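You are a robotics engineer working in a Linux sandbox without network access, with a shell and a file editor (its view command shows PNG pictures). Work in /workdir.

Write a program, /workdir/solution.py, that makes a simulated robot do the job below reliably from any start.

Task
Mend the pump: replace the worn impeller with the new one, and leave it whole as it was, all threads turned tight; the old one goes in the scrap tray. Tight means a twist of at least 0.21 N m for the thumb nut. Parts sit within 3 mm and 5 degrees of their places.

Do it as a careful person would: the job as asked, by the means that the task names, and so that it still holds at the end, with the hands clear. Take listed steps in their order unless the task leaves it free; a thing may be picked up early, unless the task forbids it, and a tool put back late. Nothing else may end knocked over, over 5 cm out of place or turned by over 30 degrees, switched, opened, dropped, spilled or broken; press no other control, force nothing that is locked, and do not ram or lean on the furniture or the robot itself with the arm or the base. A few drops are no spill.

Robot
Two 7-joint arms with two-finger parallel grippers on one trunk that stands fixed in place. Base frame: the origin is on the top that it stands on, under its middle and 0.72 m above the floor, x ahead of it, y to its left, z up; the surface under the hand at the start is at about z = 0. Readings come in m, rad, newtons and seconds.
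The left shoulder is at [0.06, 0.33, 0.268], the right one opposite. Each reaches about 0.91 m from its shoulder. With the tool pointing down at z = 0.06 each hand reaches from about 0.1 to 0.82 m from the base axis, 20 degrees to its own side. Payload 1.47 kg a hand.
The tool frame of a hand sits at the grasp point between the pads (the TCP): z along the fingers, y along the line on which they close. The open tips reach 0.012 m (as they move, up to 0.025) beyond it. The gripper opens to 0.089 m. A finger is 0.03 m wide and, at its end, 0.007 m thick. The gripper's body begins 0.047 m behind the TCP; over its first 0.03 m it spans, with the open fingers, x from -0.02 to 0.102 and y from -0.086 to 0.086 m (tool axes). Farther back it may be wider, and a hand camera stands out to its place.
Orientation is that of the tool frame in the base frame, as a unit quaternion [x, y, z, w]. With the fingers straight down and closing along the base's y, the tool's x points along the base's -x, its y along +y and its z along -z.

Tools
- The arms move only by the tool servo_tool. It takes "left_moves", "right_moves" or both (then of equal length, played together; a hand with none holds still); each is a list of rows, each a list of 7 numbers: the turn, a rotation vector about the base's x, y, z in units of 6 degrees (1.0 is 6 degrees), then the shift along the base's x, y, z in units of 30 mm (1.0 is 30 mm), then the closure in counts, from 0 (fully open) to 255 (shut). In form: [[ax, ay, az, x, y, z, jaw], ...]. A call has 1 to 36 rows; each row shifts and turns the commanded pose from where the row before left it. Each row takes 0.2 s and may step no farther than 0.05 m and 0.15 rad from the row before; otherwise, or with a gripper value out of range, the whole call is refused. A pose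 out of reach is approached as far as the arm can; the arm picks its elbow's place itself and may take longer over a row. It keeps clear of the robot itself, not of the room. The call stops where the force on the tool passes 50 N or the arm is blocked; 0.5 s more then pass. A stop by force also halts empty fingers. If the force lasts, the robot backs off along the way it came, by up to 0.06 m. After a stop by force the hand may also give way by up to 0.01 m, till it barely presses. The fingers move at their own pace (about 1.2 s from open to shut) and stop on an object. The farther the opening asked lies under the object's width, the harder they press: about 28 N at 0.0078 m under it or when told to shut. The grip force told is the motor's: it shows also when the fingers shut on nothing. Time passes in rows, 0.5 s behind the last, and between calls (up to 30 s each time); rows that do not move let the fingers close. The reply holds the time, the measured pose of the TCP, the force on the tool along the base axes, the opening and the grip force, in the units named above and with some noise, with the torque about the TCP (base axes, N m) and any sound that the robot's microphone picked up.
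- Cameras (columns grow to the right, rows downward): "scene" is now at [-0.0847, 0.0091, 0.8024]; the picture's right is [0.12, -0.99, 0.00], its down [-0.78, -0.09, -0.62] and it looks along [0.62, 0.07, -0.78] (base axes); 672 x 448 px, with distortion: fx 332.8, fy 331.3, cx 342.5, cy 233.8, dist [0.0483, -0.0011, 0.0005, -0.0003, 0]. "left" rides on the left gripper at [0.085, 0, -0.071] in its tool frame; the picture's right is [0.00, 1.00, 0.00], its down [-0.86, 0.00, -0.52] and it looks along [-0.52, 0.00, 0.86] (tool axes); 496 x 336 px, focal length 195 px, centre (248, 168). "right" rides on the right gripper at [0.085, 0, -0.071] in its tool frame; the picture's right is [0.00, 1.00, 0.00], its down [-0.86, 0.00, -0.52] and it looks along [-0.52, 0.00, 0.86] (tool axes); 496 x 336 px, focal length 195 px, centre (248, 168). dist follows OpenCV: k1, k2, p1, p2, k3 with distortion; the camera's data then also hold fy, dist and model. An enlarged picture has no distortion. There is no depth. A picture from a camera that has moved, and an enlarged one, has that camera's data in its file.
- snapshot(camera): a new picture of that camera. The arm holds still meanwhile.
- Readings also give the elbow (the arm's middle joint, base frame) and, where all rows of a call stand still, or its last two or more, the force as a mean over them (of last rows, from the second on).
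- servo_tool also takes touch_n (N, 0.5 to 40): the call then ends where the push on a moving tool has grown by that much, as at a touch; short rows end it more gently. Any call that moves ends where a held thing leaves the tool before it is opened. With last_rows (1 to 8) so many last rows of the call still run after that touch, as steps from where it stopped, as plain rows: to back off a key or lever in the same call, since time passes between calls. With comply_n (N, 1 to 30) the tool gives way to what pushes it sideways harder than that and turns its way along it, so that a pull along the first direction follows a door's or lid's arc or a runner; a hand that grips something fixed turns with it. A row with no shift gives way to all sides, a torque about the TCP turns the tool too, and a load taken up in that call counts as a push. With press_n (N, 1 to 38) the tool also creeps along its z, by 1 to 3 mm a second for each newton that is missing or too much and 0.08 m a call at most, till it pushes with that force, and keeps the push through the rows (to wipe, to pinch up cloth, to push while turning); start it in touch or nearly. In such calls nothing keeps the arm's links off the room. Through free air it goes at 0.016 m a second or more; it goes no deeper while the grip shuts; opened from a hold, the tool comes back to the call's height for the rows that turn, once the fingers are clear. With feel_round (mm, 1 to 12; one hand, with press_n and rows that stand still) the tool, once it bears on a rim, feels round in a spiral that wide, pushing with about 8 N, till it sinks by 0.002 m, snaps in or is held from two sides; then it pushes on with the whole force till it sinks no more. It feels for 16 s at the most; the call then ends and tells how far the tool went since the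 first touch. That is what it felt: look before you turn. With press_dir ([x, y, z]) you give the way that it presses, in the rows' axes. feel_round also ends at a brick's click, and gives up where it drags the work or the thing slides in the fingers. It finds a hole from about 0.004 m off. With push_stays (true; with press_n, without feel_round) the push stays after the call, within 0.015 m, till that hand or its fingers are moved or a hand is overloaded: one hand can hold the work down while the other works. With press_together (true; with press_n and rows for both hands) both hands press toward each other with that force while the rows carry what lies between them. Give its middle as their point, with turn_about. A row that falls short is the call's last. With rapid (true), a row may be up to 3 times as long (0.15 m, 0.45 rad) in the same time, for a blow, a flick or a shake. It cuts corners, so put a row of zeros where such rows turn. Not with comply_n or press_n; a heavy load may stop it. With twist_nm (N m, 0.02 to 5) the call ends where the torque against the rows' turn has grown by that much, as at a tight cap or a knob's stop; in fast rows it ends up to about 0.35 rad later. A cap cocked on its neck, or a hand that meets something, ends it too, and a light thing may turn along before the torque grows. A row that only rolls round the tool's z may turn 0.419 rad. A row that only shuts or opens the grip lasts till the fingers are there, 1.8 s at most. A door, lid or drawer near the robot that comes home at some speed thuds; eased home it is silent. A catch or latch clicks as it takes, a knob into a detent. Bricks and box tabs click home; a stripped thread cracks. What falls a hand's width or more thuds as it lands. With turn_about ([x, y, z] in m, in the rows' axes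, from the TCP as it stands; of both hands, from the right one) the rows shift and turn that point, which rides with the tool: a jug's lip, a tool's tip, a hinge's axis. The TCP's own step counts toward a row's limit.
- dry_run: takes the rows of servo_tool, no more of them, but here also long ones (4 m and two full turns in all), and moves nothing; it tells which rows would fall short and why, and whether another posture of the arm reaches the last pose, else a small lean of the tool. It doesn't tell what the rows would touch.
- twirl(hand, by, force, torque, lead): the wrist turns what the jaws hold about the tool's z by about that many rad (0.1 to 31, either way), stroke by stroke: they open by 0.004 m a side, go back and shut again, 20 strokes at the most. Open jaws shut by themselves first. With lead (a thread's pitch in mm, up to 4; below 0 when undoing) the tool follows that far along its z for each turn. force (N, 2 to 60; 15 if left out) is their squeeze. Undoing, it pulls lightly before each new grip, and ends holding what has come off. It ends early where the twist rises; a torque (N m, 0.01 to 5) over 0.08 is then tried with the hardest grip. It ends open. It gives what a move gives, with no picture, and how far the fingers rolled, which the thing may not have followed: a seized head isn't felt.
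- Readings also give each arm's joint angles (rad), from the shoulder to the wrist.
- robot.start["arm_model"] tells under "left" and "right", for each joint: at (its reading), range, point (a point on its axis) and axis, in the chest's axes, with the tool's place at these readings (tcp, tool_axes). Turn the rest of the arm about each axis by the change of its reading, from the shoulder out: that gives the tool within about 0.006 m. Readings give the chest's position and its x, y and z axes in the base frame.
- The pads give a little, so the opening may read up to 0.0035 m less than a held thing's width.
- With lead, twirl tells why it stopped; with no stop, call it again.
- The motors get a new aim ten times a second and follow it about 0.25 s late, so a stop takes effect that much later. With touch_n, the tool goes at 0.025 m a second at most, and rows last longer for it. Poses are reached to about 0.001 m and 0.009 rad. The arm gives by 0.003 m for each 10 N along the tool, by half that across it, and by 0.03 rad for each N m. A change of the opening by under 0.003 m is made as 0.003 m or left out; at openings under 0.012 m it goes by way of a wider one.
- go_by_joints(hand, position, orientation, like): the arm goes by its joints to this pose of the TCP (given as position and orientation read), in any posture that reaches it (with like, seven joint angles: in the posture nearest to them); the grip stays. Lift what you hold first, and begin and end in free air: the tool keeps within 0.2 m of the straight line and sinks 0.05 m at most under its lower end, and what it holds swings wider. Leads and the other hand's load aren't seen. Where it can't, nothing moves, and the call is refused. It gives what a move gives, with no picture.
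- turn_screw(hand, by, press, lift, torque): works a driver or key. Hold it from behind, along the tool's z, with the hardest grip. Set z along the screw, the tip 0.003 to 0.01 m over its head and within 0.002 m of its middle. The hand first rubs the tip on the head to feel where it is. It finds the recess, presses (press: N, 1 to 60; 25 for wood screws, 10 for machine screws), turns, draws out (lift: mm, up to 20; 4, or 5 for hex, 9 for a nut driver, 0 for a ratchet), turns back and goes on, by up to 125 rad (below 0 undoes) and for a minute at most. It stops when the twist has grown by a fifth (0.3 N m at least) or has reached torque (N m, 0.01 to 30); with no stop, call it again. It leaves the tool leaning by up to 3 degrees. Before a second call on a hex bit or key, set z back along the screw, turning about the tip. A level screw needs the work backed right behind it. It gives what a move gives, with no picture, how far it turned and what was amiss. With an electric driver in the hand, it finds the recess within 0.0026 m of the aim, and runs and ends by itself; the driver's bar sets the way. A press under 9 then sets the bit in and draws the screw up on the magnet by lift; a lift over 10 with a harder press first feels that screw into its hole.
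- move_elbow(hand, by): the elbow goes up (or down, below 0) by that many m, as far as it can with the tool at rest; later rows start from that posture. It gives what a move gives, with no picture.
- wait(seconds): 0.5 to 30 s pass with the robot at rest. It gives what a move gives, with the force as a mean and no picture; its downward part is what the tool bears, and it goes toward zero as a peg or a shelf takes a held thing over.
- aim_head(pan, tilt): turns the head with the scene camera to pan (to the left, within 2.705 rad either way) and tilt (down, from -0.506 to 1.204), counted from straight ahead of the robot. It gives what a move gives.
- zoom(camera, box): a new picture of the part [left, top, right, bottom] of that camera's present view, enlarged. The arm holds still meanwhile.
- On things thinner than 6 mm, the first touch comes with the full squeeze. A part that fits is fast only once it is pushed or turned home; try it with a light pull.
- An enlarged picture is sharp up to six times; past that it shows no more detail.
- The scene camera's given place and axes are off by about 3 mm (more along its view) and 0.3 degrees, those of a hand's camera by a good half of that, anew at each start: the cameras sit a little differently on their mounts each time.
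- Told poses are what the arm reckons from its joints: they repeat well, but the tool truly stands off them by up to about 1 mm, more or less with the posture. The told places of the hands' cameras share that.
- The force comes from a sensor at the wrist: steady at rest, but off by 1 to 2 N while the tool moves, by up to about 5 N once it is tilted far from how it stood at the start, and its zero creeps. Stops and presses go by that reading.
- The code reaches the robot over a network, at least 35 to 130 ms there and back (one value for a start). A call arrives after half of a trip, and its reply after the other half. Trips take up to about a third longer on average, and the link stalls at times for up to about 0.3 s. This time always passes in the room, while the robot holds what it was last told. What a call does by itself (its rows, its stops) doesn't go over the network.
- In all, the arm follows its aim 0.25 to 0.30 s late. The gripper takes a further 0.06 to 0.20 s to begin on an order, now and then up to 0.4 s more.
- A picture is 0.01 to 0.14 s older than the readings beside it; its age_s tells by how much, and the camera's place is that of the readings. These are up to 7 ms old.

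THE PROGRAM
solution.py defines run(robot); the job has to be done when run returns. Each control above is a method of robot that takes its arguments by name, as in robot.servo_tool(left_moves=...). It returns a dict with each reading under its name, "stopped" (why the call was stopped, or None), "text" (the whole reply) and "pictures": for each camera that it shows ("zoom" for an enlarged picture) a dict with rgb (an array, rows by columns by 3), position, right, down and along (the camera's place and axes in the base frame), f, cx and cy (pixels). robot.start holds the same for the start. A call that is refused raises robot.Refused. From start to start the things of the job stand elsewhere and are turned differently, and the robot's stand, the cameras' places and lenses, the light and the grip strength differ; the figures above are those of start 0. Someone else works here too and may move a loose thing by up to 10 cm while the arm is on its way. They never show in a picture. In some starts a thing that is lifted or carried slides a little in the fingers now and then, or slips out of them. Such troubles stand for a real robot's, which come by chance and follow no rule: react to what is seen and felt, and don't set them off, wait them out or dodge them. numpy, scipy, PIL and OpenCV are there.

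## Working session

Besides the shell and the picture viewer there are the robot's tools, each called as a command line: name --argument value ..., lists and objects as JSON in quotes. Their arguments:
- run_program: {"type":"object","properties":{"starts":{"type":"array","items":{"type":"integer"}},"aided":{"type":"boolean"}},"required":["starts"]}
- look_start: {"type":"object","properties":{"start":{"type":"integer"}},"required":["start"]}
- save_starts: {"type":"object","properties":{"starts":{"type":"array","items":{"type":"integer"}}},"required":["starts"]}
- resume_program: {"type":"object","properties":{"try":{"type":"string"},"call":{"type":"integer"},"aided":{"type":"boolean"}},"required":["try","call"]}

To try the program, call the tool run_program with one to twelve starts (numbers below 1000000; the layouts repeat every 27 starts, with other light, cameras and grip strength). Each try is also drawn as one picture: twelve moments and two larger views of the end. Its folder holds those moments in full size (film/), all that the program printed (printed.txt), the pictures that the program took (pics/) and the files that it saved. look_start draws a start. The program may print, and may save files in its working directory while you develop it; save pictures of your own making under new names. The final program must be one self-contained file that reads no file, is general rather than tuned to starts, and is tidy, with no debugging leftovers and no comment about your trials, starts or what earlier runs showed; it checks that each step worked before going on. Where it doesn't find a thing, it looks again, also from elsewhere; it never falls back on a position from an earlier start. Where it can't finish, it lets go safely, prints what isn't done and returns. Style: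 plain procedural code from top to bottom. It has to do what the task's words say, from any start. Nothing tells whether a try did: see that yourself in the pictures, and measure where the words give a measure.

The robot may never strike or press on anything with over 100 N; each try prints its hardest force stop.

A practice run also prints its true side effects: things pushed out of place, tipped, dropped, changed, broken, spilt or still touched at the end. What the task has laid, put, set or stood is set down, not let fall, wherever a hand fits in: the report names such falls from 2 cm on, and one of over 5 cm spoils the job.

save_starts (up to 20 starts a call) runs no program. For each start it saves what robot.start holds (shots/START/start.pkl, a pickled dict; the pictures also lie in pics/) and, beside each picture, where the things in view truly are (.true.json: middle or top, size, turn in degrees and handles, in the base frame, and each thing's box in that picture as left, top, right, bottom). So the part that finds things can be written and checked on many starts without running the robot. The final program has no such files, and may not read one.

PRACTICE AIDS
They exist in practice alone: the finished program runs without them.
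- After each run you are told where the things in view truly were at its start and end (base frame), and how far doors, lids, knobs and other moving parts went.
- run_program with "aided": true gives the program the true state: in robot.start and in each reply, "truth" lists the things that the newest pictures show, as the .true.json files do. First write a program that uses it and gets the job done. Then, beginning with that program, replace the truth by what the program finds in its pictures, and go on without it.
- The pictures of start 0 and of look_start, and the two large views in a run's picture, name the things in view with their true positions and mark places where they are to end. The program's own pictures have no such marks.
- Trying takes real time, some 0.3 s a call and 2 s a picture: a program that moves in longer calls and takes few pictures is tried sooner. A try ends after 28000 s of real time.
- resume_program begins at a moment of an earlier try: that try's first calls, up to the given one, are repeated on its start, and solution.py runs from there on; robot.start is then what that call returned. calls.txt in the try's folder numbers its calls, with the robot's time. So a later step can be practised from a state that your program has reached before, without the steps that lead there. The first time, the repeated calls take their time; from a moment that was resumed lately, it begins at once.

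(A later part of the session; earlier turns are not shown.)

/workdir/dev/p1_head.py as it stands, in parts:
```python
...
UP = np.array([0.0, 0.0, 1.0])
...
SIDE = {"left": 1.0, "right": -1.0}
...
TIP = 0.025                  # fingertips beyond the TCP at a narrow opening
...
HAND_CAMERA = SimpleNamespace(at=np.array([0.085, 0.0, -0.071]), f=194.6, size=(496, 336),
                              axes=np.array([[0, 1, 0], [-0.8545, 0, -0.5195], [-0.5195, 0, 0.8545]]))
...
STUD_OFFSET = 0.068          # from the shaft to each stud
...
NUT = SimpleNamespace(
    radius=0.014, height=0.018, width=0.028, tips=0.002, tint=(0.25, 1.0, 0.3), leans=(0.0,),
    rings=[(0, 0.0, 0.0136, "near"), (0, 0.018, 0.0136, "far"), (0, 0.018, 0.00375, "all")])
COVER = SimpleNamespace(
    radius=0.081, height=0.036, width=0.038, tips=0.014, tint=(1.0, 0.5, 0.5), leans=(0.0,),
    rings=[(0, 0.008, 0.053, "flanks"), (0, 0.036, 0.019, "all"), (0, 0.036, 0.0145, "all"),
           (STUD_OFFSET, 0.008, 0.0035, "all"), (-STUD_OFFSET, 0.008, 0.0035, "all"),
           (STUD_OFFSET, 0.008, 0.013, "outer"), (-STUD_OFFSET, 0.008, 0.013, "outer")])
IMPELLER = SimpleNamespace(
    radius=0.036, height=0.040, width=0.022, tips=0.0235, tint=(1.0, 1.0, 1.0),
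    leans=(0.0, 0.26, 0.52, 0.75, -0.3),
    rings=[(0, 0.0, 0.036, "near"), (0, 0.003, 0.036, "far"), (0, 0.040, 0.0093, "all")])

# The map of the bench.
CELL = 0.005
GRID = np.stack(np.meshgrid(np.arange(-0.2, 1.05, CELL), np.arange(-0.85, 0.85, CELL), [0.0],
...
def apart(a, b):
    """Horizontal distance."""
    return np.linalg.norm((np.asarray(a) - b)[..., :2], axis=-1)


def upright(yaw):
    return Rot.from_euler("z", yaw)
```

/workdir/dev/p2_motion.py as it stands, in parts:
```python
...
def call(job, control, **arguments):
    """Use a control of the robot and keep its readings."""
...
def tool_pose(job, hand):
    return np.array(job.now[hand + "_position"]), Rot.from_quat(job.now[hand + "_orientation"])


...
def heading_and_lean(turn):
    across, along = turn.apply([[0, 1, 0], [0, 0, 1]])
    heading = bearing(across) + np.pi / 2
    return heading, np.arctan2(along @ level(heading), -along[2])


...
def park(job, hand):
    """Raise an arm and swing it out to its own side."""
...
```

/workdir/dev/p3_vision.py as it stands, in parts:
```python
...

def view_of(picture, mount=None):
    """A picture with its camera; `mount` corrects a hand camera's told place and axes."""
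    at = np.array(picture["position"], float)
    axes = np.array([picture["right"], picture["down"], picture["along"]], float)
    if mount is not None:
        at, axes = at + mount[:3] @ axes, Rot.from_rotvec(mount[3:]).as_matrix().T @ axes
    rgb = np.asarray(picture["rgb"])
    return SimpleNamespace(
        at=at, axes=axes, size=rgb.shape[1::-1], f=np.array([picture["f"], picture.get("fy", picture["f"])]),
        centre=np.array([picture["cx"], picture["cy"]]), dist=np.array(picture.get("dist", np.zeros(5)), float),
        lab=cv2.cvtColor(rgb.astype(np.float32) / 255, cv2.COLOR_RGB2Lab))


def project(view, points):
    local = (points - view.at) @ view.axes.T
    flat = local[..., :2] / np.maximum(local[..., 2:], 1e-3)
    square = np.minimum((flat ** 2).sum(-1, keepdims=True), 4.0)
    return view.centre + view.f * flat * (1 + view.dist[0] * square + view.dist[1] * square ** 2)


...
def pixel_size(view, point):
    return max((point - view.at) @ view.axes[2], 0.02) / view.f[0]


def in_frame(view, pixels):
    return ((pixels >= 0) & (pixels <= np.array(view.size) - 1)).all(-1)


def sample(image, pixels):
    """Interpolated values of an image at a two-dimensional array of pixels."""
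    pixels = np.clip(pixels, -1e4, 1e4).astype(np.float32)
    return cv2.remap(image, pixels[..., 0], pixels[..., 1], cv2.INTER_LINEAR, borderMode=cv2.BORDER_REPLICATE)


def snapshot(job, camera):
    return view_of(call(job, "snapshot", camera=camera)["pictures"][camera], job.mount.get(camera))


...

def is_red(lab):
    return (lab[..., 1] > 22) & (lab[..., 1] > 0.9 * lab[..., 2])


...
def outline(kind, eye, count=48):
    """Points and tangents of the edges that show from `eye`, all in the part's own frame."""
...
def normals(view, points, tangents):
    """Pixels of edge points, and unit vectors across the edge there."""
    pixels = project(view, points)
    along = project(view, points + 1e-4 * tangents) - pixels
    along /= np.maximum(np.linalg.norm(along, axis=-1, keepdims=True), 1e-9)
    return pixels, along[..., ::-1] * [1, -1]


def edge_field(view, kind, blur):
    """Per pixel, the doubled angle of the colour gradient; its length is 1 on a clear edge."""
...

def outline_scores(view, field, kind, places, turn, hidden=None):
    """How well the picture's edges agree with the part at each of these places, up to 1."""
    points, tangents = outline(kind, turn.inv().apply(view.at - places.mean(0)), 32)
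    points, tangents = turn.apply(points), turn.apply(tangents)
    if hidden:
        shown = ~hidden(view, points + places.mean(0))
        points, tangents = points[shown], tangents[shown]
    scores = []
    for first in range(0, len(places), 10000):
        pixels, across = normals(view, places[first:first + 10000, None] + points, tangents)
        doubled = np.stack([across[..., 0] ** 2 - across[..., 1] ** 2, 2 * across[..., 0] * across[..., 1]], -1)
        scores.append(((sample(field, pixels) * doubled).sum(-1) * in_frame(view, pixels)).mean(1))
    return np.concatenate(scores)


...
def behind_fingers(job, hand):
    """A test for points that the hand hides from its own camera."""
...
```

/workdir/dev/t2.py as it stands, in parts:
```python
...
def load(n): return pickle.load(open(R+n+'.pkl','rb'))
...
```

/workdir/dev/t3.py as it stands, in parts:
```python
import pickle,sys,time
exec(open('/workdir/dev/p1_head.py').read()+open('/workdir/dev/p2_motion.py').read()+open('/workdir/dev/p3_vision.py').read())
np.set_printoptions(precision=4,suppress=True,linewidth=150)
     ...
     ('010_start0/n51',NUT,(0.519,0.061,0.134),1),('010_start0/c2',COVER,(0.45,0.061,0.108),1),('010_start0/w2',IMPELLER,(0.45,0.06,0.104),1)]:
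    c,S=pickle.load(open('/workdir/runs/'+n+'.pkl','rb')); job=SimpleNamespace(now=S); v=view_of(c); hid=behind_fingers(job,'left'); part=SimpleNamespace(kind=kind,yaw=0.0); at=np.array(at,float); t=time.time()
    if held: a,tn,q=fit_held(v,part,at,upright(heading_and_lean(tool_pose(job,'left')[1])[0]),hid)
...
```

View /workdir/dev/v.png

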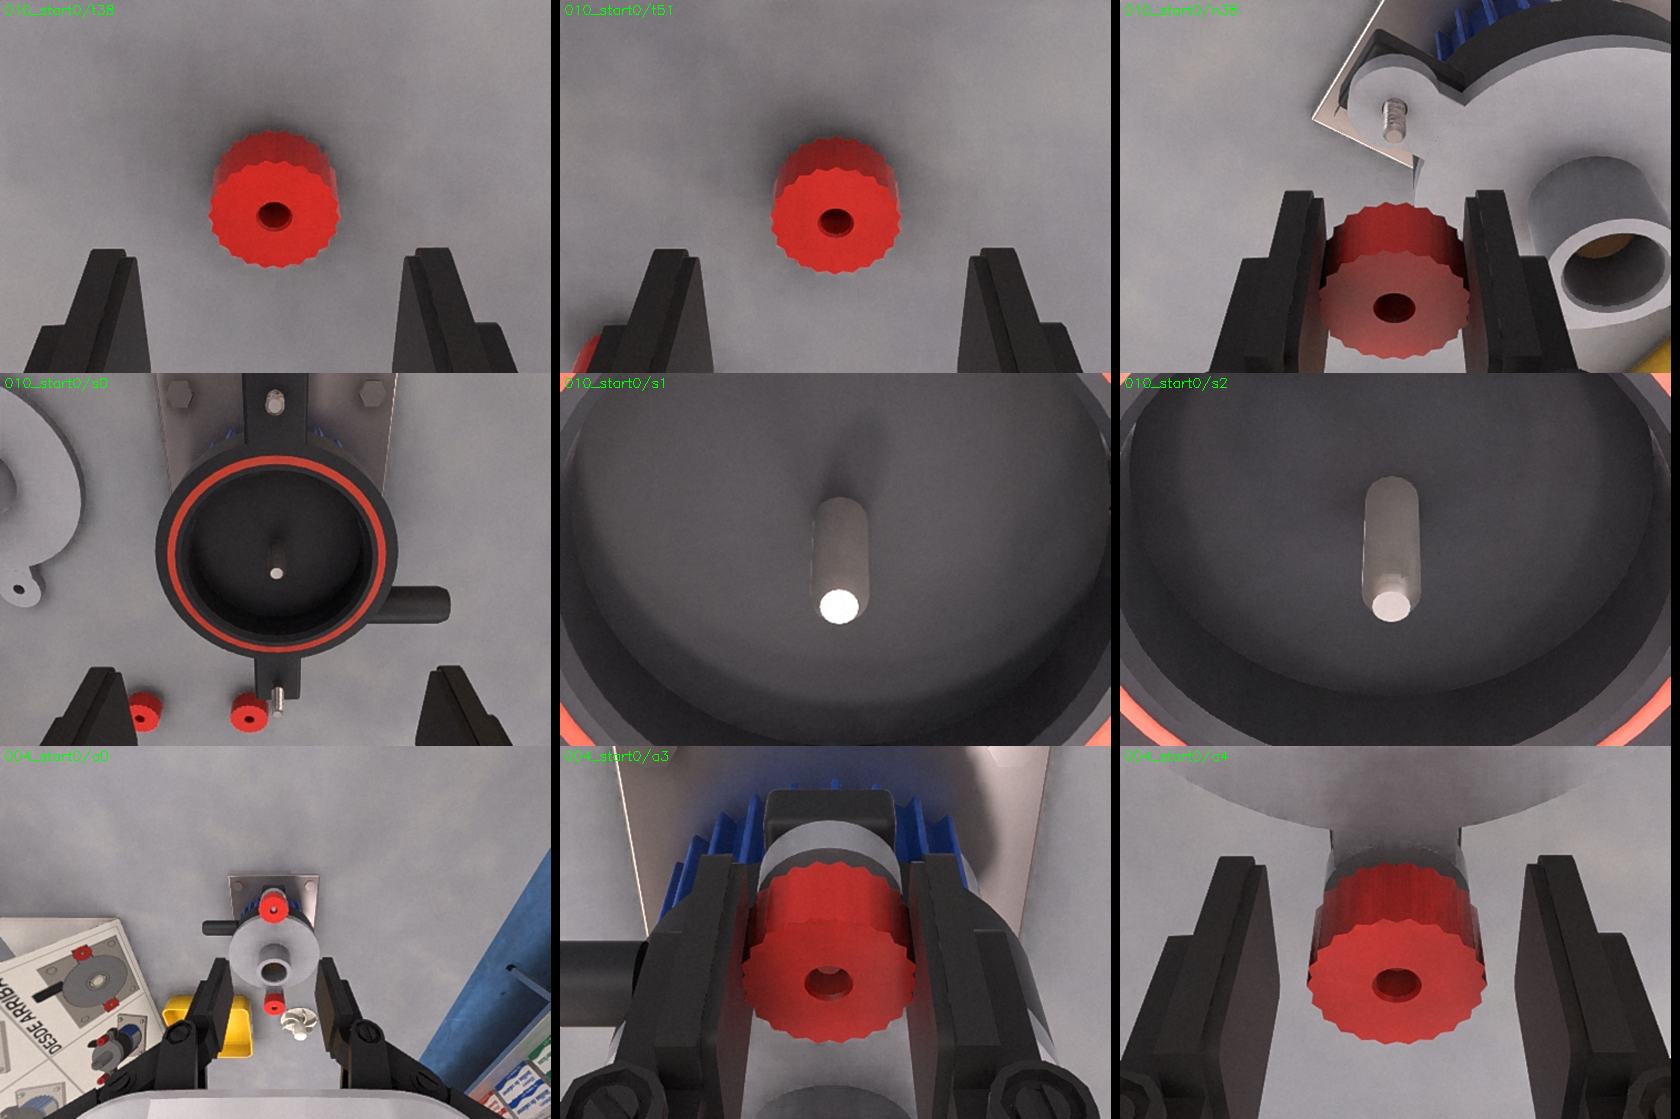

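```bash
cd /workdir; python3 - <<'EOF'
s=open('dev/p3_vision.py').read()
a=s.index('def view_of'); b=s.index('def project')
s=s[:a]+'''def view_of(picture):
    """A picture in Lab colours, with its camera."""
    rgb = np.asarray(picture["rgb"])
    return SimpleNamespace(
        at=np.array(picture["position"], float),
        axes=np.array([picture["right"], picture["down"], picture["along"]], float),
        size=rgb.shape[1::-1], f=np.array([picture["f"], picture.get("fy", picture["f"])]),
        centre=np.array([picture["cx"], picture["cy"]]), dist=np.array(picture.get("dist", np.zeros(5)), float),
        lab=cv2.cvtColor(rgb.astype(np.float32) / 255, cv2.COLOR_RGB2Lab), hidden=lambda points: points[:, 2] > 9)


def remounted(view, mount):
    """The view with its camera shifted along and turned about its own axes."""
    corrected = {"at": view.at + mount[:3] @ view.axes, "axes": Rot.from_rotvec(mount[3:]).as_matrix().T @ view.axes}
    return SimpleNamespace(**{**vars(view), **corrected})


'''+s[b:]
a=s.index('def snapshot'); b=s.index('def is_red')
s=s[:a]+'''def behind_fingers(job, hand, eye):
    """A test for points that the hand hides from its own camera."""
    position, turn = tool_pose(job, hand)
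    gap = job.now[hand + "_gripper_width"] / 2

    def hidden(points):
        rays = points[:, None] + np.linspace(0.01, 0.8, 40)[:, None] * (eye - points)[:, None]
        x, y, z = np.moveaxis((rays - position) @ turn.as_matrix(), -1, 0)
        finger = (abs(x) < 0.017) & (z < TIP + 0.002) & (abs(y) > gap - 0.0015) \\
            & (abs(y) < gap + 0.012 + 0.7 * (TIP - z))
        return (finger | ((z < -0.045) & (x < 0.04))).any(1)

    return hidden


def hand_view(job, hand, picture):
    view = remounted(view_of(picture), job.mount.get(hand, np.zeros(6)))
    view.hidden = behind_fingers(job, hand, view.at)
    return view


def snapshot(job, camera):
    picture = call(job, "snapshot", camera=camera)["pictures"][camera]
    return view_of(picture) if camera == "scene" else hand_view(job, camera, picture)


def close_up(job, hand, point, radius):
    """An enlarged view of what lies within `radius` of a point."""
    position, turn = tool_pose(job, hand)
    local = HAND_CAMERA.axes @ (turn.inv().apply(point - position) - HAND_CAMERA.at)
    size = np.array(HAND_CAMERA.size)
    middle = size / 2 + HAND_CAMERA.f * local[:2] / local[2]
    half = np.minimum(size / size[1] * max(HAND_CAMERA.f * radius / local[2], 30), size / 2)
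    middle = np.clip(middle, half, size - half)
    box = np.round(np.concatenate([middle - half, middle + half])).astype(int).tolist()
    return hand_view(job, hand, call(job, "zoom", camera=hand, box=box)["pictures"]["zoom"])


'''+s[b:]
a=s.index('def outline_scores'); 
s=s[:a]+'''def outline_scores(view, field, kind, places, turn):
    """How well the picture's edges agree with the part at each of these places, up to 1."""
    points, tangents = outline(kind, turn.inv().apply(view.at - places.mean(0)), 32)
    points, tangents = turn.apply(points), turn.apply(tangents)
    if np.ptp(places, axis=0).max() < 0.04:
        shown = ~view.hidden(points + places.mean(0))
        points, tangents = (points[shown], tangents[shown]) if shown.sum() > 10 else (points, tangents)
    scores = []
    for first in range(0, len(places), 10000):
        pixels, across = normals(view, places[first:first + 10000, None] + points, tangents)
        doubled = np.stack([across[..., 0] ** 2 - across[..., 1] ** 2, 2 * across[..., 0] * across[..., 1]], -1)
        scores.append(((sample(field, pixels) * doubled).sum(-1) * in_frame(view, pixels)).mean(1))
    return np.concatenate(scores)


def best_match(view, kind, places, turns, step):
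    """The score, place and turn of the best of these guesses, which lie `step` apart."""
    field = edge_field(view, kind, max(1.0, 0.55 * step / pixel_size(view, places.mean(0))))
    scores = np.array([outline_scores(view, field, kind, places, turn) for turn in turns])
    k, i = np.unravel_index(scores.argmax(), scores.shape)
    return scores[k, i], places[i], turns[k]


def lattice(middle, span, step, axes=((1, 0, 0), (0, 1, 0))):
    offsets = np.arange(-span, span + step / 2, step)
    return middle + np.stack(np.meshgrid(offsets, offsets), -1).reshape(-1, 2) @ np.array(axes, float)


def find_edges(view, kind, at, turn, reach):
    """For each point of the outline, the edge that the picture has within `reach` of it."""
    metres = pixel_size(view, at)
    image = cv2.GaussianBlur(view.lab * np.float32(kind.tint), (0, 0), max(1.0, 0.00015 / metres))
    points, tangents = outline(kind, turn.inv().apply(view.at - at), 96)
    pixels, across = normals(view, at + turn.apply(points), turn.apply(tangents))
    shown = in_frame(view, pixels) & ~view.hidden(at + turn.apply(points))
    offsets = np.linspace(-1, 1, 41) * max(reach / metres, 2.0)
    probes = pixels[:, None] + offsets[:, None] * across[:, None]
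    slope = np.linalg.norm(sample(image, probes + across[:, None]) - sample(image, probes - across[:, None]), axis=-1)
    peak = (slope * np.exp(-0.5 * (offsets / offsets[-1]) ** 2)).argmax(1)
    strength = slope[np.arange(len(peak)), peak]
    crest = np.maximum(slope - 0.7 * strength[:, None], 0) * (abs(offsets - offsets[peak, None]) < 3.0) + 1e-9
    return SimpleNamespace(
        points=points, across=across, metres=metres, reach=reach, shown=shown,
        found=pixels + across * ((crest * offsets).sum(1) / crest.sum(1))[:, None],
        weight=strength ** 2 / (strength ** 2 + 1.5 ** 2) * (abs(peak - 20) < 20) * shown)


def misses(view, edges, at, turn):
    return ((project(view, at + turn.apply(edges.points)) - edges.found) * edges.across).sum(1) * edges.metres


def tempered(view, edges, at, turn):
    """The misses as residuals in which stray edges count for little."""
    scale = edges.reach / 3
    return edges.weight * np.arctan(misses(view, edges, at, turn) / scale) * scale / 0.001


def share_on_edges(view, edges, at, turn):
    hits = (abs(misses(view, edges, at, turn)) < max(0.0006, edges.metres)) & (edges.weight > 0.35)
    return hits.sum() / max(edges.shown.sum(), 30)


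def fit_outline(views, kind, at, turn, freedom, mount_freedom=np.zeros(6)):
    """Draw the outline onto the edges in these views.

    `freedom` tells how far the part may shift along and turn about its own axes,
    `mount_freedom` the same for the camera. The result has the part's place and turn,
    the camera's correction, and the share of the outline that lies on edges.
    """
    scale = np.concatenate([freedom, mount_freedom])
    free = np.flatnonzero(scale)

    def state(values):
        change = np.zeros(12)
        change[free] = values * scale[free]
        return at + turn.apply(change[:3]), turn * Rot.from_rotvec(change[3:6]), change[6:]

    def residuals(values):
        place, pose, mount = state(values)
        return np.concatenate([tempered(remounted(view, mount), found, place, pose)
                               for view, found in zip(views, edges)] + [values])

    values = np.zeros(len(free))
    for reach in (0.005, 0.004, 0.003) * mount_freedom.any().item() + (0.0022, 0.0015, 0.001, 0.0007):
        place, pose, mount = state(values)
        edges = [find_edges(remounted(view, mount), kind, place, pose, reach) for view in views]
        values = least_squares(residuals, values, max_nfev=12).x
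    place, pose, mount = state(values)
    share = min(share_on_edges(remounted(view, mount), found, place, pose) for view, found in zip(views, edges))
    return SimpleNamespace(at=place, turn=pose, mount=mount, share=share)


def fit_standing(view, part, at, span, loose=0.0):
    """Find an upright part within `span` of `at`; `loose` is the doubt about its height."""
    eared = part.kind in (COVER, PUMP)
    yaws = part.yaw + np.radians(np.arange(-8, 9, 2) if eared else np.zeros(1))
    _, at, turn = best_match(view, part.kind, lattice(at, span, 0.0015), [upright(yaw) for yaw in yaws], 0.0015)
    return fit_outline([view], part.kind, at, turn, np.array([0.005, 0.005, loose, 0, 0, 0.05 * eared]))


def fit_held(view, part, at, turn):
    """Find a part between the fingers, where it may have slid or tipped; `turn` has its y across them."""
    slides = lattice(at, 0.012, 0.0015, turn.apply([[1, 0, 0], [0, 0, 1]]))
    pivot = (part.kind.tips + 0.008) * UP
    guesses = []
    for tip in np.radians([0, -5, 5, -10, 10, -16, 16, -23, 23]):
        tipped = turn * Rot.from_euler("y", tip)
        score, place, _ = best_match(view, part.kind, slides + turn.apply(pivot) - tipped.apply(pivot), [tipped],
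                                     0.0015)
        guesses.append((score - 0.1 * abs(tip), place, tipped))
        if tip == 0 and score > 0.75:
            break
    _, at, turn = max(guesses, key=lambda guess: guess[0])
    freedom = np.array([0.003, 0.0007, 0.003, 0, 0.03, 0.03 * (part.kind is COVER)])
    return fit_outline([view], part.kind, at, turn, freedom)


'''
open('dev/p3_vision.py','w').write(s)
h=open('dev/p1_head.py').read()
h=h.replace('rings=[(0, 0.0, 0.0136, "near")','rings=[(0, 0.004, 0.0136, "near")')
h=h.replace('''
# The map of the bench.''','''PUMP = SimpleNamespace(
    radius=0.083, height=0.036, tint=(1.0, 0.5, 0.5),
    rings=COVER.rings[:3] + [(x, 0.026, radius, half) for x in (STUD_OFFSET, -STUD_OFFSET)
                             for radius, half in ((0.0136, "far"), (0.00375, "all"))])

# The map of the bench.''')
open('dev/p1_head.py','w').write(h)
EOF
cat > dev/vis.py <<'EOF'
import pickle,sys,time,glob,os,json
exec(''.join(open(f).read() for f in sorted(glob.glob('/workdir/dev/p[1-6]_*.py'))))
np.set_printoptions(precision=4,suppress=True,linewidth=150)
def bgr(view): return (cv2.cvtColor(view.lab,cv2.COLOR_Lab2BGR)*255).clip(0,255).astype(np.uint8).copy()
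def draw(view,kind,at,turn,im=None):
    im=bgr(view) if im is None else im
    p,_=outline(kind,turn.inv().apply(view.at-at),64); w=at+turn.apply(p)
    for q,h in zip(project(view,w),view.hidden(w)): cv2.circle(im,(int(round(q[0]*8)),int(round(q[1]*8))),7,(255,0,255) if h else (0,255,0),-1,cv2.LINE_AA,3)
    return im
def tile(ims,cols,w=480,names=None,out='/workdir/dev/v.png'):
    h=w*ims[0].shape[0]//ims[0].shape[1]
    ims=[cv2.resize(i,(w,h),interpolation=cv2.INTER_AREA) for i in ims]
    for i,n in zip(ims,names or []): cv2.putText(i,str(n),(4,14),0,0.45,(0,255,255),1,cv2.LINE_AA)
    while len(ims)%cols: ims.append(ims[0]*0)
    cv2.imwrite(out,np.vstack([np.hstack(ims[i:i+cols]) for i in range(0,len(ims),cols)]))
def old(n,mount=np.zeros(6),hand='left'):
    c,S=pickle.load(open('/workdir/runs/'+n+'.pkl','rb')); job=SimpleNamespace(now=S,mount={hand:mount}); return hand_view(job,hand,c),job
EOF
cat > dev/t4.py <<'EOF'
exec(open('/workdir/dev/vis.py').read())
import copy
obs=[('010_start0/t38',NUT,(0.3,0.16,0),1),('010_start0/t51',NUT,(0.3,0.08,0),1),('010_start0/c4',COVER,(0.47,0.22,0),1),('010_start0/c0',COVER,(0.45,0.06,0.072),0),('010_start0/c1',COVER,(0.45,0.06,0.072),0),('010_start0/w0',IMPELLER,(0.45,0.06,0.052),0),('010_start0/w1',IMPELLER,(0.45,0.06,0.052),0),('010_start0/i0',IMPELLER,(0.669,0.108,0),1),
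('004_start0/a0',PUMP,(0.45,0.06,0.072),0),('004_start0/a1',NUT,(0.382,0.06,0.08),0),('004_start0/a2',NUT,(0.382,0.06,0.08),0),('004_start0/a3',NUT,(0.382,0.06,0.08),0),('004_start0/a4',NUT,(0.382,0.06,0.08),0)]
V=[old(o[0])[0] for o in obs]
for o in obs:
    j=old(o[0])[1]; print(o[0],j.now['left_position'],np.degrees(heading_and_lean(tool_pose(j,'left')[1])).round())
mount=np.zeros(6); offs=np.zeros((len(obs),3))
for it,reach in enumerate((0.005,0.004,0.003,0.002,0.0015,0.001,0.001)):
    E=[find_edges(remounted(v,mount),o[1],np.array(o[2])+d*[1,1,0],upright(d[2]),reach) for v,o,d in zip(V,obs,offs)]
    def res(x):
        m=x[:6]*[.002,.002,.002,.003,.003,.003]; D=x[6:].reshape(-1,3)*np.array([[.003,.003,.02] if o[3] else [.0002,.0002,.002] for o in obs])
        return np.concatenate([tempered(remounted(v,m),e,np.array(o[2])+d*[1,1,0],upright(d[2])) for v,e,o,d in zip(V,E,obs,D)]+[x])
    x=least_squares(res,x if it else np.zeros(6+3*len(obs)),max_nfev=10).x
    mount=x[:6]*[.002,.002,.002,.003,.003,.003]; offs=x[6:].reshape(-1,3)*np.array([[.003,.003,.02] if o[3] else [.0002,.0002,.002] for o in obs])
print('mount',mount*1000); pickle.dump(mount,open('dev/mount0.pkl','wb'))
ims=[]
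for v,e,o,d in zip(V,E,obs,offs):
    v=remounted(v,mount); at=np.array(o[2])+d*[1,1,0]; tn=upright(d[2])
    print(o[0],(d*1000).round(2),round(share_on_edges(v,e,at,tn),2))
    for ring in o[1].rings:
        k=copy.copy(o[1]); k.rings=[ring]; e=find_edges(v,k,at,tn,0.001)
        if e.weight.sum()<5: continue
        def r2(y):
            e2=copy.copy(e); rad=e.points-[ring[0],0,ring[1]]; e2.points=e.points+rad/ring[2]*y[0]*1e-3+UP*y[1]*1e-3
            return np.r_[tempered(v,e2,at,tn),y*0.1]
        print('     ',ring,'dr,dz',least_squares(r2,[0,0]).x.round(2),'w',e.weight.mean().round(2))
    ims.append(draw(v,o[1],at,tn))
tile(ims[:12],4,440,[o[0] for o in obs])
EOF
python3 dev/t4.py
```

```text
010_start0/t38 [0.3001, 0.1599, 0.0704] [-35.   0.]
010_start0/t51 [0.2998, 0.0799, 0.0699] [-46.  -0.]
010_start0/c4 [0.4693, 0.2193, 0.1305] [-0.  0.]
010_start0/c0 [0.45, 0.0609, 0.1985] [-0. -0.]
010_start0/c1 [0.4505, 0.0601, 0.1115] [-0.  0.]
010_start0/w0 [0.4506, 0.0591, 0.1813] [-0. -0.]
010_start0/w1 [0.4504, 0.0598, 0.1005] [-0.  0.]
010_start0/i0 [0.6686, 0.1075, 0.1] [-20.   0.]
004_start0/a0 [0.3832, 0.06, 0.209] [180.  -0.]
004_start0/a1 [0.3809, 0.0603, 0.1334] [180.   0.]
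004_start0/a2 [0.3809, 0.0603, 0.1334] [180.   0.]
004_start0/a3 [0.3826, 0.0595, 0.1078] [180.  -0.]
004_start0/a4 [0.3825, 0.0594, 0.1085] [-1. -1.]
mount [ 0.8994 -2.2727 -3.8727 -2.0001 -0.1952 -1.3743]
010_start0/t38 [-0.78 -0.6   0.  ] 0.97
      (0, 0.004, 0.0136, 'near') dr,dz [0.22 1.33] w 0.99
      (0, 0.018, 0.0136, 'far') dr,dz [ 0.15 -0.35] w 1.0
      (0, 0.018, 0.00375, 'all') dr,dz [-0.17 -0.31] w 0.98
010_start0/t51 [-1.73 -0.02  0.  ] 0.94
      (0, 0.004, 0.0136, 'near') dr,dz [0.07 1.  ] w 0.99
      (0, 0.018, 0.0136, 'far') dr,dz [ 0.04 -0.18] w 1.0
      (0, 0.018, 0.00375, 'all') dr,dz [-0.15 -0.28] w 0.98
010_start0/c4 [ 0.04 -0.12  4.83] 0.94
      (0, 0.008, 0.053, 'flanks') dr,dz [0.04 0.03] w 0.99
      (0, 0.036, 0.019, 'all') dr,dz [-0.02  0.12] w 0.94
      (0, 0.036, 0.0145, 'all') dr,dz [-0.4   0.47] w 0.99
      (0.068, 0.008, 0.0035, 'all') dr,dz [-0.11 -0.3 ] w 1.0
      (-0.068, 0.008, 0.0035, 'all') dr,dz [-0.26  0.16] w 1.0
      (0.068, 0.008, 0.013, 'outer') dr,dz [ 0.07 -0.48] w 0.99
      (-0.068, 0.008, 0.013, 'outer') dr,dz [-0.05  0.22] w 0.98
010_start0/c0 [-0.05 -0.38  1.26] 0.88
      (0, 0.008, 0.053, 'flanks') dr,dz [ 0.15 -0.24] w 0.96
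      (0, 0.036, 0.019, 'all') dr,dz [-0.08  0.18] w 0.9
      (0, 0.036, 0.0145, 'all') dr,dz [-0.41  0.47] w 0.99
      (0.068, 0.008, 0.0035, 'all') dr,dz [0.14 0.56] w 0.97
      (-0.068, 0.008, 0.0035, 'all') dr,dz [-0.2   0.16] w 0.94
      (0.068, 0.008, 0.013, 'outer') dr,dz [ 0.05 -0.41] w 0.99
      (-0.068, 0.008, 0.013, 'outer') dr,dz [-0.16  0.44] w 0.89
010_start0/c1 [-0.05 -0.    0.85] 0.76
      (0, 0.008, 0.053, 'flanks') dr,dz [ 0.14 -0.67] w 0.44
      (0, 0.036, 0.019, 'all') dr,dz [-0.03  0.2 ] w 0.68
      (0, 0.036, 0.0145, 'all') dr,dz [-0.47  0.16] w 0.99
      (0.068, 0.008, 0.0035, 'all') dr,dz [0.13 1.2 ] w 0.88
      (-0.068, 0.008, 0.0035, 'all') dr,dz [-0.4  -0.23] w 0.98
      (0.068, 0.008, 0.013, 'outer') dr,dz [ 0.07 -0.59] w 0.97
      (-0.068, 0.008, 0.013, 'outer') dr,dz [-0.2  -0.92] w 0.5
010_start0/w0 [-0.33 -0.16  0.  ] 0.67
      (0, 0.0, 0.036, 'near') dr,dz [-0.28  0.29] w 0.97
      (0, 0.003, 0.036, 'far') dr,dz [ 0.3  -0.16] w 0.97
      (0, 0.04, 0.0093, 'all') dr,dz [0.01 1.06] w 0.79
010_start0/w1 [-0.07 -0.24 -0.  ] 0.74
      (0, 0.0, 0.036, 'near') dr,dz [-0.02  0.72] w 0.93
      (0, 0.003, 0.036, 'far') dr,dz [-0.25 -0.17] w 0.3
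      (0, 0.04, 0.0093, 'all') dr,dz [-0.06  0.16] w 0.88
010_start0/i0 [-0.62 -0.12  0.  ] 0.86
      (0, 0.0, 0.036, 'near') dr,dz [0.19 1.93] w 1.0
      (0, 0.003, 0.036, 'far') dr,dz [ 0.17 -0.69] w 0.97
      (0, 0.04, 0.0093, 'all') dr,dz [-0.11 -0.11] w 0.82
004_start0/a0 [-0.21 -0.34 -0.2 ] 0.68
      (0, 0.008, 0.053, 'flanks') dr,dz [ 1.21 -0.76] w 0.72
      (0, 0.036, 0.019, 'all') dr,dz [-0.43  0.07] w 0.59
      (0, 0.036, 0.0145, 'all') dr,dz [-0.96 -1.21] w 1.0
      (0.068, 0.026, 0.0136, 'far') dr,dz [ 0.82 -1.13] w 0.99
      (0.068, 0.026, 0.00375, 'all') dr,dz [-0.33 -0.01] w 0.99
      (-0.068, 0.026, 0.0136, 'far') dr,dz [ 1.89 -5.13] w 0.99
      (-0.068, 0.026, 0.00375, 'all') dr,dz [-0.79 -1.74] w 0.99
004_start0/a1 [-0.11 -0.16 -0.  ] 0.57
      (0, 0.004, 0.0136, 'near') dr,dz [-0.96 -1.71] w 0.99
      (0, 0.018, 0.0136, 'far') dr,dz [ 1.24 -2.05] w 1.0
      (0, 0.018, 0.00375, 'all') dr,dz [ 0.02 -1.23] w 0.99
004_start0/a2 [-0.11 -0.21  0.  ] 0.64
      (0, 0.004, 0.0136, 'near') dr,dz [-0.16 -0.15] w 0.95
      (0, 0.018, 0.0136, 'far') dr,dz [ 0.66 -1.27] w 1.0
      (0, 0.018, 0.00375, 'all') dr,dz [-0.02 -0.86] w 0.95
004_start0/a3 [-0.09 -0.14 -0.  ] 0.68
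      (0, 0.004, 0.0136, 'near') dr,dz [0.66 1.06] w 0.83
      (0, 0.018, 0.0136, 'far') dr,dz [ 0.68 -1.05] w 0.67
      (0, 0.018, 0.00375, 'all') dr,dz [ 0.25 -0.6 ] w 0.94
004_start0/a4 [-0.05 -0.04  0.  ] 0.28
      (0, 0.004, 0.0136, 'near') dr,dz [0.27 1.92] w 0.45
      (0, 0.018, 0.0136, 'far') dr,dz [-0.94  1.65] w 0.48
      (0, 0.018, 0.00375, 'all') dr,dz [-0.02  0.73] w 0.59
```

View /workdir/dev/v.png

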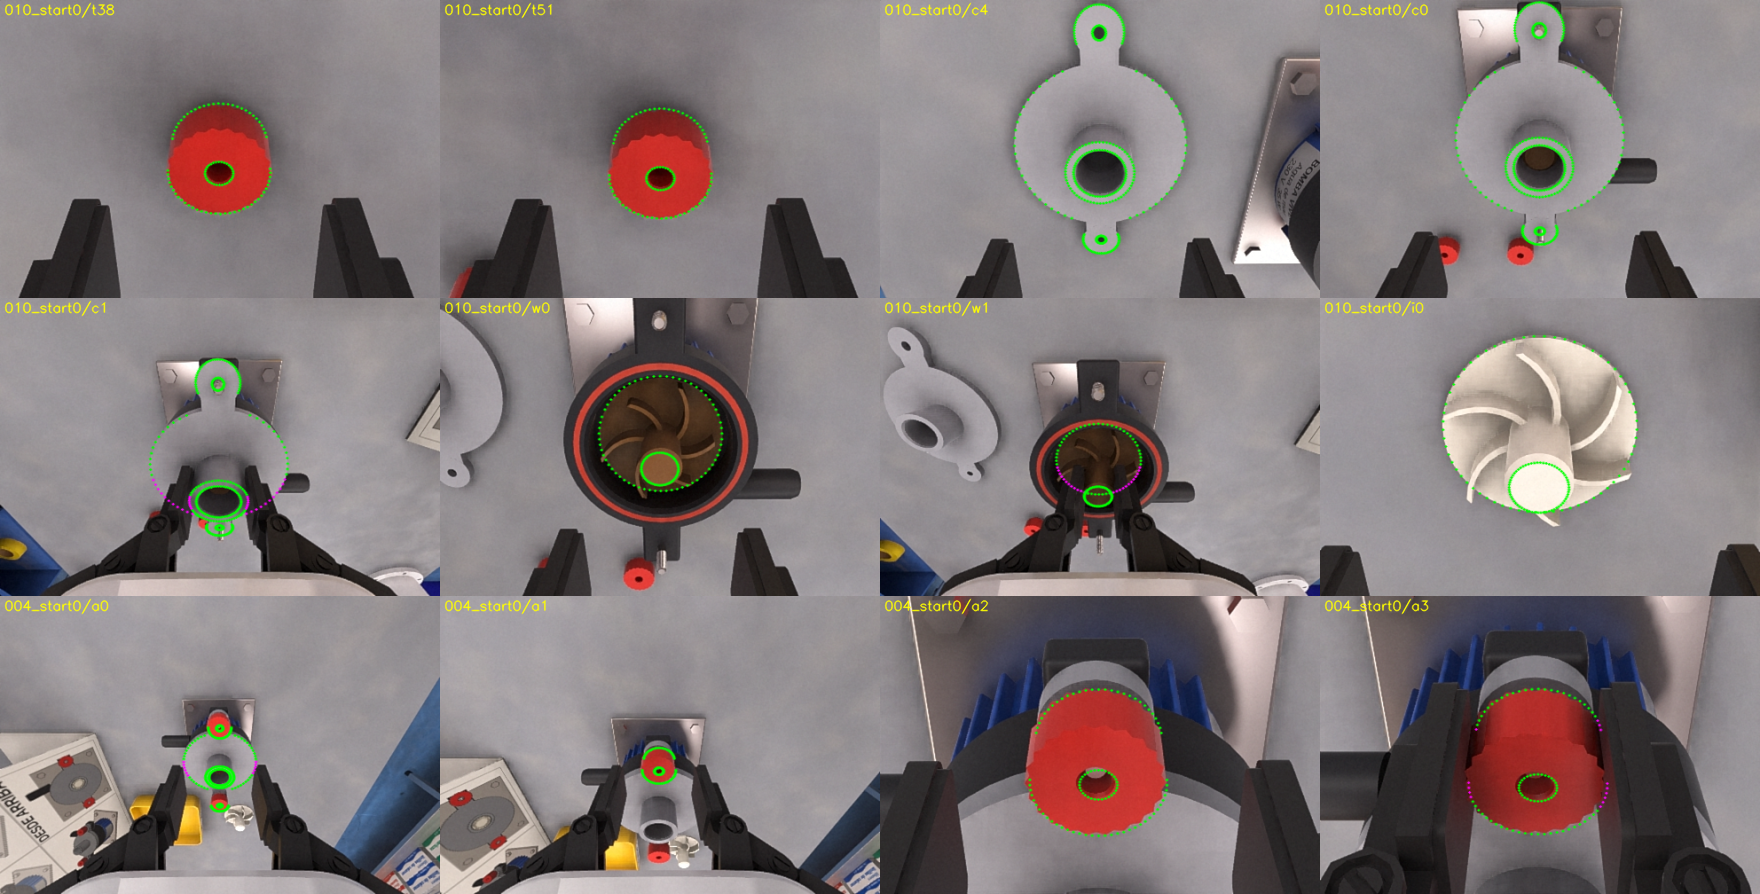

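```bash
cd /workdir; python3 - <<'EOF'
h=open('dev/p1_head.py').read()
h=h.replace('rings=[(0, 0.004, 0.0136, "near"), (0, 0.018, 0.0136, "far"), (0, 0.018, 0.00375, "all")]','rings=[(0, 0.005, 0.0137, "near"), (0, 0.018, 0.0137, "far"), (0, 0.018, 0.0036, "all")]')
h=h.replace('((0.0136, "far"), (0.00375, "all"))','((0.0137, "far"), (0.0036, "all"))').replace('0.036, 0.0145,','0.036, 0.0141,').replace('0.008, 0.0035,','0.008, 0.0034,')
h=h.replace('(0, 0.0, 0.036, "near"), (0, 0.003, 0.036, "far")','(0, 0.0015, 0.036, "near"), (0, 0.0025, 0.036, "far")')
open('dev/p1_head.py','w').write(h)
EOF
cat > dev/e2.py <<'EOF'
import pickle
def run(robot):
    job = SimpleNamespace(robot=robot, now=dict(robot.start), jaw={"left":0,"right":0}, held=None, hand=None, cover=None, mount={})
    for hand in SIDE:
        try: park(job, hand)
        except Setback as e: print("SETBACK", hand, e)
        print(hand, job.now["time"], job.now[hand+"_position"], job.now[hand+"_joint angles"], job.now[hand+"_elbow"])
    r = call(job,"snapshot",camera="scene")
    pickle.dump((r["pictures"]["scene"], {k:v for k,v in job.now.items() if k!="pictures"}, robot.start), open("parked.pkl","wb"))
EOF
cat dev/p1_head.py dev/p2_motion.py dev/e2.py > solution.py
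```

```text
(no output)
```

run_program --starts '[27,28,29,30,31,32,33,34,35]' --aided true

```text
start 27: the program ran to its end; ended at 21 s after 5 calls; force stops 0; side effects: none; picture: runs/012_start27/film.png
truly, at the start (base frame, m): new impeller middle [0.669, 0.108, 0.02], turned -52.0 degrees; pump cover middle [0.45, 0.06, 0.09], turned 180.0 degrees; thumb nut middle [0.518, 0.06, 0.089], turned 180.0 degrees; thumb nut middle [0.382, 0.06, 0.089], turned 180.0 degrees; worn impeller middle [0.45, 0.06, 0.072], turned 180.0 degrees; scrap top [0.67, -0.06, 0.004], turned 180.0 degrees; leaflet middle [0.646, -0.262, 0.133], turned 180.0 degrees
truly, at the end (base frame, m): new impeller middle [0.669, 0.108, 0.02], turned -52.0 degrees; pump cover middle [0.45, 0.06, 0.09], turned 180.0 degrees; thumb nut middle [0.518, 0.06, 0.089], turned 180.0 degrees; thumb nut middle [0.382, 0.06, 0.089], turned 180.0 degrees; worn impeller middle [0.45, 0.06, 0.072], turned 180.0 degrees; scrap top [0.67, -0.06, 0.004], turned 180.0 degrees
left 10.2 [-0.0651, 0.6025, 0.4821] [-0.778, -0.693, -0.62, 1.696, -0.417, 2.002, 0.534] [-0.071, 0.243, 0.521]
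right 20.5 [-0.0649, -0.6028, 0.482] [-0.817, -0.675, -0.613, 1.698, -0.4, 1.99, 0.513] [-0.064, -0.2421, 0.524]

start 28: the program ran to its end; ended at 21 s after 5 calls; force stops 0; side effects: none; picture: runs/012_start28/film.png
truly, at the start (base frame, m): new impeller middle [0.393, -0.075, 0.02], turned 152.0 degrees; pump cover middle [0.45, 0.06, 0.09], turned -180.0 degrees; thumb nut middle [0.518, 0.06, 0.089], turned -180.0 degrees; thumb nut middle [0.382, 0.06, 0.089], turned -180.0 degrees; worn impeller middle [0.45, 0.06, 0.072], turned -180.0 degrees; scrap top [0.67, -0.06, 0.004], turned -180.0 degrees; leaflet middle [0.604, -0.283, 0.133], turned -176.0 degrees
truly, at the end (base frame, m): new impeller middle [0.393, -0.075, 0.02], turned 152.0 degrees; pump cover middle [0.45, 0.06, 0.09], turned -180.0 degrees; thumb nut middle [0.518, 0.06, 0.089], turned -180.0 degrees; thumb nut middle [0.382, 0.06, 0.089], turned -180.0 degrees; worn impeller middle [0.45, 0.06, 0.072], turned -180.0 degrees; scrap top [0.67, -0.06, 0.004], turned -180.0 degrees
left 10.4 [-0.0651, 0.603, 0.4822] [-0.759, -0.7, -0.625, 1.693, -0.428, 2.007, 0.543] [-0.074, 0.245, 0.5201]
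right 20.8 [-0.0647, -0.6025, 0.4822] [-0.744, -0.705, -0.627, 1.693, -0.436, 2.014, 0.552] [-0.0769, -0.2459, 0.5191]

start 29: the program ran to its end; ended at 15 s after 4 calls; force stops 0; side effects: none; picture: runs/012_start29/film.png
truly, at the start (base frame, m): new impeller middle [0.09, 0.17, 0.02], turned 156.0 degrees; pump cover middle [0.24, 0.05, 0.09], turned -90.0 degrees; thumb nut middle [0.24, 0.118, 0.089], turned -90.0 degrees; thumb nut middle [0.24, -0.018, 0.089], turned -90.0 degrees; worn impeller middle [0.24, 0.05, 0.072], turned -90.0 degrees; scrap top [0.297, 0.228, 0.004], turned 166.0 degrees; leaflet middle [0.553, 0.134, 0.133], turned -100.0 degrees; scrap tray middle [0.297, 0.228, 0.018], turned 166.0 degrees
truly, at the end (base frame, m): new impeller middle [0.09, 0.17, 0.02], turned 156.0 degrees; pump cover middle [0.24, 0.05, 0.09], turned -90.0 degrees; thumb nut middle [0.24, 0.118, 0.089], turned -90.0 degrees; thumb nut middle [0.24, -0.018, 0.089], turned -90.0 degrees; worn impeller middle [0.24, 0.05, 0.072], turned -90.0 degrees; scrap top [0.297, 0.228, 0.004], turned 166.0 degrees
left 4.1 [-0.0655, 0.6026, 0.4797] [-0.648, -0.759, -0.648, 1.695, -0.48, 2.042, 0.614] [-0.096, 0.2519, 0.5089]
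right 14.7 [-0.0653, -0.6022, 0.4821] [-0.929, -0.634, -0.572, 1.707, -0.358, 1.96, 0.447] [-0.0462, -0.2359, 0.53]

start 30: the program ran to its end; ended at 21 s after 5 calls; force stops 0; side effects: none; picture: runs/012_start30/film.png
truly, at the start (base frame, m): new impeller middle [0.401, 0.045, 0.02], turned -165.0 degrees; pump cover middle [0.55, 0.06, 0.09], turned 180.0 degrees; thumb nut middle [0.618, 0.06, 0.089], turned 180.0 degrees; thumb nut middle [0.482, 0.06, 0.089], turned 180.0 degrees; scrap top [0.788, 0.086, 0.004], turned 164.0 degrees; leaflet middle [0.633, -0.195, 0.133], turned -163.0 degrees
truly, at the end (base frame, m): new impeller middle [0.401, 0.045, 0.02], turned -165.0 degrees; pump cover middle [0.55, 0.06, 0.09], turned 180.0 degrees; thumb nut middle [0.618, 0.06, 0.089], turned 180.0 degrees; thumb nut middle [0.482, 0.06, 0.089], turned 180.0 degrees; scrap top [0.788, 0.086, 0.004], turned 164.0 degrees
left 10.5 [-0.0648, 0.602, 0.4818] [-0.766, -0.698, -0.623, 1.696, -0.422, 2.007, 0.545] [-0.073, 0.244, 0.5199]
right 21.0 [-0.0641, -0.6026, 0.4822] [-0.764, -0.693, -0.627, 1.691, -0.421, 2.011, 0.539] [-0.073, -0.245, 0.5209]

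start 31: the program ran to its end; ended at 15 s after 4 calls; force stops 0; side effects: none; picture: runs/012_start31/film.png
truly, at the start (base frame, m): new impeller middle [0.389, 0.39, 0.02], turned -81.0 degrees; pump cover middle [0.311, 0.255, 0.09], turned -135.0 degrees; thumb nut middle [0.359, 0.303, 0.089], turned -135.0 degrees; thumb nut middle [0.263, 0.207, 0.089], turned -135.0 degrees; worn impeller middle [0.311, 0.255, 0.072], turned -135.0 degrees; scrap top [0.551, 0.325, 0.004], turned -135.0 degrees; scrap tray middle [0.551, 0.325, 0.018], turned -135.0 degrees; leaflet middle [0.617, 0.105, 0.133], turned -136.0 degrees
truly, at the end (base frame, m): new impeller middle [0.389, 0.39, 0.02], turned -81.0 degrees; pump cover middle [0.311, 0.255, 0.09], turned -135.0 degrees; thumb nut middle [0.359, 0.303, 0.089], turned -135.0 degrees; thumb nut middle [0.263, 0.207, 0.089], turned -135.0 degrees; worn impeller middle [0.311, 0.255, 0.072], turned -135.0 degrees; scrap top [0.551, 0.325, 0.004], turned -135.0 degrees
left 4.4 [-0.0648, 0.6026, 0.4797] [-1.159, -0.56, -0.485, 1.723, -0.26, 1.915, 0.326] [-0.0088, 0.2331, 0.541]
right 14.4 [-0.0664, -0.6023, 0.482] [-0.899, -0.646, -0.59, 1.703, -0.365, 1.969, 0.461] [-0.051, -0.237, 0.528]

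start 32: the program ran to its end; ended at 15 s after 4 calls; force stops 0; side effects: none; picture: runs/012_start32/film.png
truly, at the start (base frame, m): new impeller middle [0.686, -0.243, 0.02], turned -163.0 degrees; pump cover middle [0.396, -0.17, 0.09], turned 135.0 degrees; thumb nut middle [0.444, -0.218, 0.089], turned 135.0 degrees; thumb nut middle [0.348, -0.122, 0.089], turned 135.0 degrees; worn impeller middle [0.396, -0.17, 0.072], turned 135.0 degrees; scrap top [0.467, -0.41, 0.004], turned 135.0 degrees; leaflet middle [0.321, -0.537, 0.133], turned 135.0 degrees; scrap tray middle [0.467, -0.41, 0.018], turned 135.0 degrees
truly, at the end (base frame, m): new impeller middle [0.686, -0.243, 0.02], turned -163.0 degrees; pump cover middle [0.396, -0.17, 0.09], turned 135.0 degrees; thumb nut middle [0.444, -0.218, 0.089], turned 135.0 degrees; thumb nut middle [0.348, -0.122, 0.089], turned 135.0 degrees; worn impeller middle [0.396, -0.17, 0.072], turned 135.0 degrees; scrap top [0.467, -0.41, 0.004], turned 135.0 degrees
truly, parts that move: clipper lever turns from -45 (shut) to 8 (open) degrees: -45 at the start, -45 to -45 on the way, -45 at the end
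left 10.2 [-0.0663, 0.6029, 0.48] [-0.813, -0.675, -0.616, 1.702, -0.405, 1.99, 0.511] [-0.0648, 0.242, 0.523]
right 15.2 [-0.0644, -0.6035, 0.4806] [-1.169, -0.55, -0.478, 1.717, -0.258, 1.918, 0.33] [-0.0068, -0.2349, 0.542]

start 33: the program ran to its end; ended at 21 s after 5 calls; force stops 0; side effects: none; picture: runs/012_start33/film.png
truly, at the start (base frame, m): new impeller middle [0.703, 0.09, 0.02], turned -43.0 degrees; pump cover middle [0.55, 0.06, 0.09], turned 180.0 degrees; thumb nut middle [0.618, 0.06, 0.089], turned 180.0 degrees; thumb nut middle [0.482, 0.06, 0.089], turned 180.0 degrees; worn impeller middle [0.55, 0.06, 0.072], turned 180.0 degrees; scrap top [0.77, -0.06, 0.004], turned 180.0 degrees; leaflet middle [0.649, -0.278, 0.133], turned -179.0 degrees
truly, at the end (base frame, m): new impeller middle [0.703, 0.09, 0.02], turned -43.0 degrees; pump cover middle [0.55, 0.06, 0.09], turned 180.0 degrees; thumb nut middle [0.618, 0.06, 0.089], turned 180.0 degrees; thumb nut middle [0.482, 0.06, 0.089], turned 180.0 degrees; worn impeller middle [0.55, 0.06, 0.072], turned 180.0 degrees; scrap top [0.77, -0.06, 0.004], turned 180.0 degrees
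left 10.3 [-0.0646, 0.6034, 0.4825] [-0.688, -0.726, -0.641, 1.686, -0.461, 2.032, 0.583] [-0.086, 0.2508, 0.5151]
right 20.6 [-0.0649, -0.6024, 0.4817] [-0.887, -0.649, -0.59, 1.705, -0.372, 1.97, 0.476] [-0.053, -0.238, 0.5279]

start 34: the program ran to its end; ended at 14 s after 4 calls; force stops 0; side effects: none; picture: runs/012_start34/film.png
truly, at the start (base frame, m): new impeller middle [0.18, 0.316, 0.02], turned -55.0 degrees; pump cover middle [0.311, 0.255, 0.09], turned -135.0 degrees; thumb nut middle [0.359, 0.303, 0.089], turned -135.0 degrees; thumb nut middle [0.263, 0.207, 0.089], turned -135.0 degrees; worn impeller middle [0.311, 0.255, 0.072], turned -135.0 degrees; scrap top [0.472, 0.368, 0.004], turned 89.0 degrees; scrap tray middle [0.472, 0.368, 0.018], turned 89.0 degrees; leaflet middle [0.673, 0.137, 0.133], turned -129.0 degrees
truly, at the end (base frame, m): new impeller middle [0.18, 0.316, 0.02], turned -55.0 degrees; pump cover middle [0.311, 0.255, 0.09], turned -135.0 degrees; thumb nut middle [0.359, 0.303, 0.089], turned -135.0 degrees; thumb nut middle [0.263, 0.207, 0.089], turned -135.0 degrees; worn impeller middle [0.311, 0.255, 0.072], turned -135.0 degrees; scrap top [0.472, 0.368, 0.004], turned 89.0 degrees
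left 4.0 [-0.0649, 0.6028, 0.48] [-1.15, -0.562, -0.49, 1.721, -0.262, 1.916, 0.332] [-0.0102, 0.233, 0.541]
right 14.2 [-0.0653, -0.6022, 0.4802] [-0.874, -0.658, -0.595, 1.71, -0.377, 1.972, 0.478] [-0.056, -0.2378, 0.5259]

start 35: the program ran to its end; ended at 21 s after 5 calls; force stops 0; side effects: none; picture: runs/012_start35/film.png
truly, at the start (base frame, m): new impeller middle [0.564, 0.085, 0.02], turned 78.0 degrees; pump cover middle [0.45, 0.06, 0.09], turned 180.0 degrees; thumb nut middle [0.518, 0.06, 0.089], turned 180.0 degrees; thumb nut middle [0.382, 0.06, 0.089], turned 180.0 degrees; worn impeller middle [0.45, 0.06, 0.072], turned 180.0 degrees; scrap top [0.67, -0.06, 0.004], turned 180.0 degrees; leaflet middle [0.586, -0.284, 0.133], turned 179.0 degrees; scrap tray middle [0.67, -0.06, 0.018], turned 180.0 degrees
truly, at the end (base frame, m): new impeller middle [0.564, 0.085, 0.02], turned 78.0 degrees; pump cover middle [0.45, 0.06, 0.09], turned 180.0 degrees; thumb nut middle [0.518, 0.06, 0.089], turned 180.0 degrees; thumb nut middle [0.382, 0.06, 0.089], turned 180.0 degrees; worn impeller middle [0.45, 0.06, 0.072], turned 180.0 degrees; scrap top [0.67, -0.06, 0.004], turned 180.0 degrees
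left 10.4 [-0.0659, 0.6018, 0.4819] [-0.611, -0.773, -0.651, 1.682, -0.497, 2.063, 0.634] [-0.1009, 0.256, 0.5071]
right 20.9 [-0.0644, -0.6022, 0.4819] [-0.778, -0.695, -0.618, 1.698, -0.419, 2.002, 0.538] [-0.0709, -0.243, 0.521]
```

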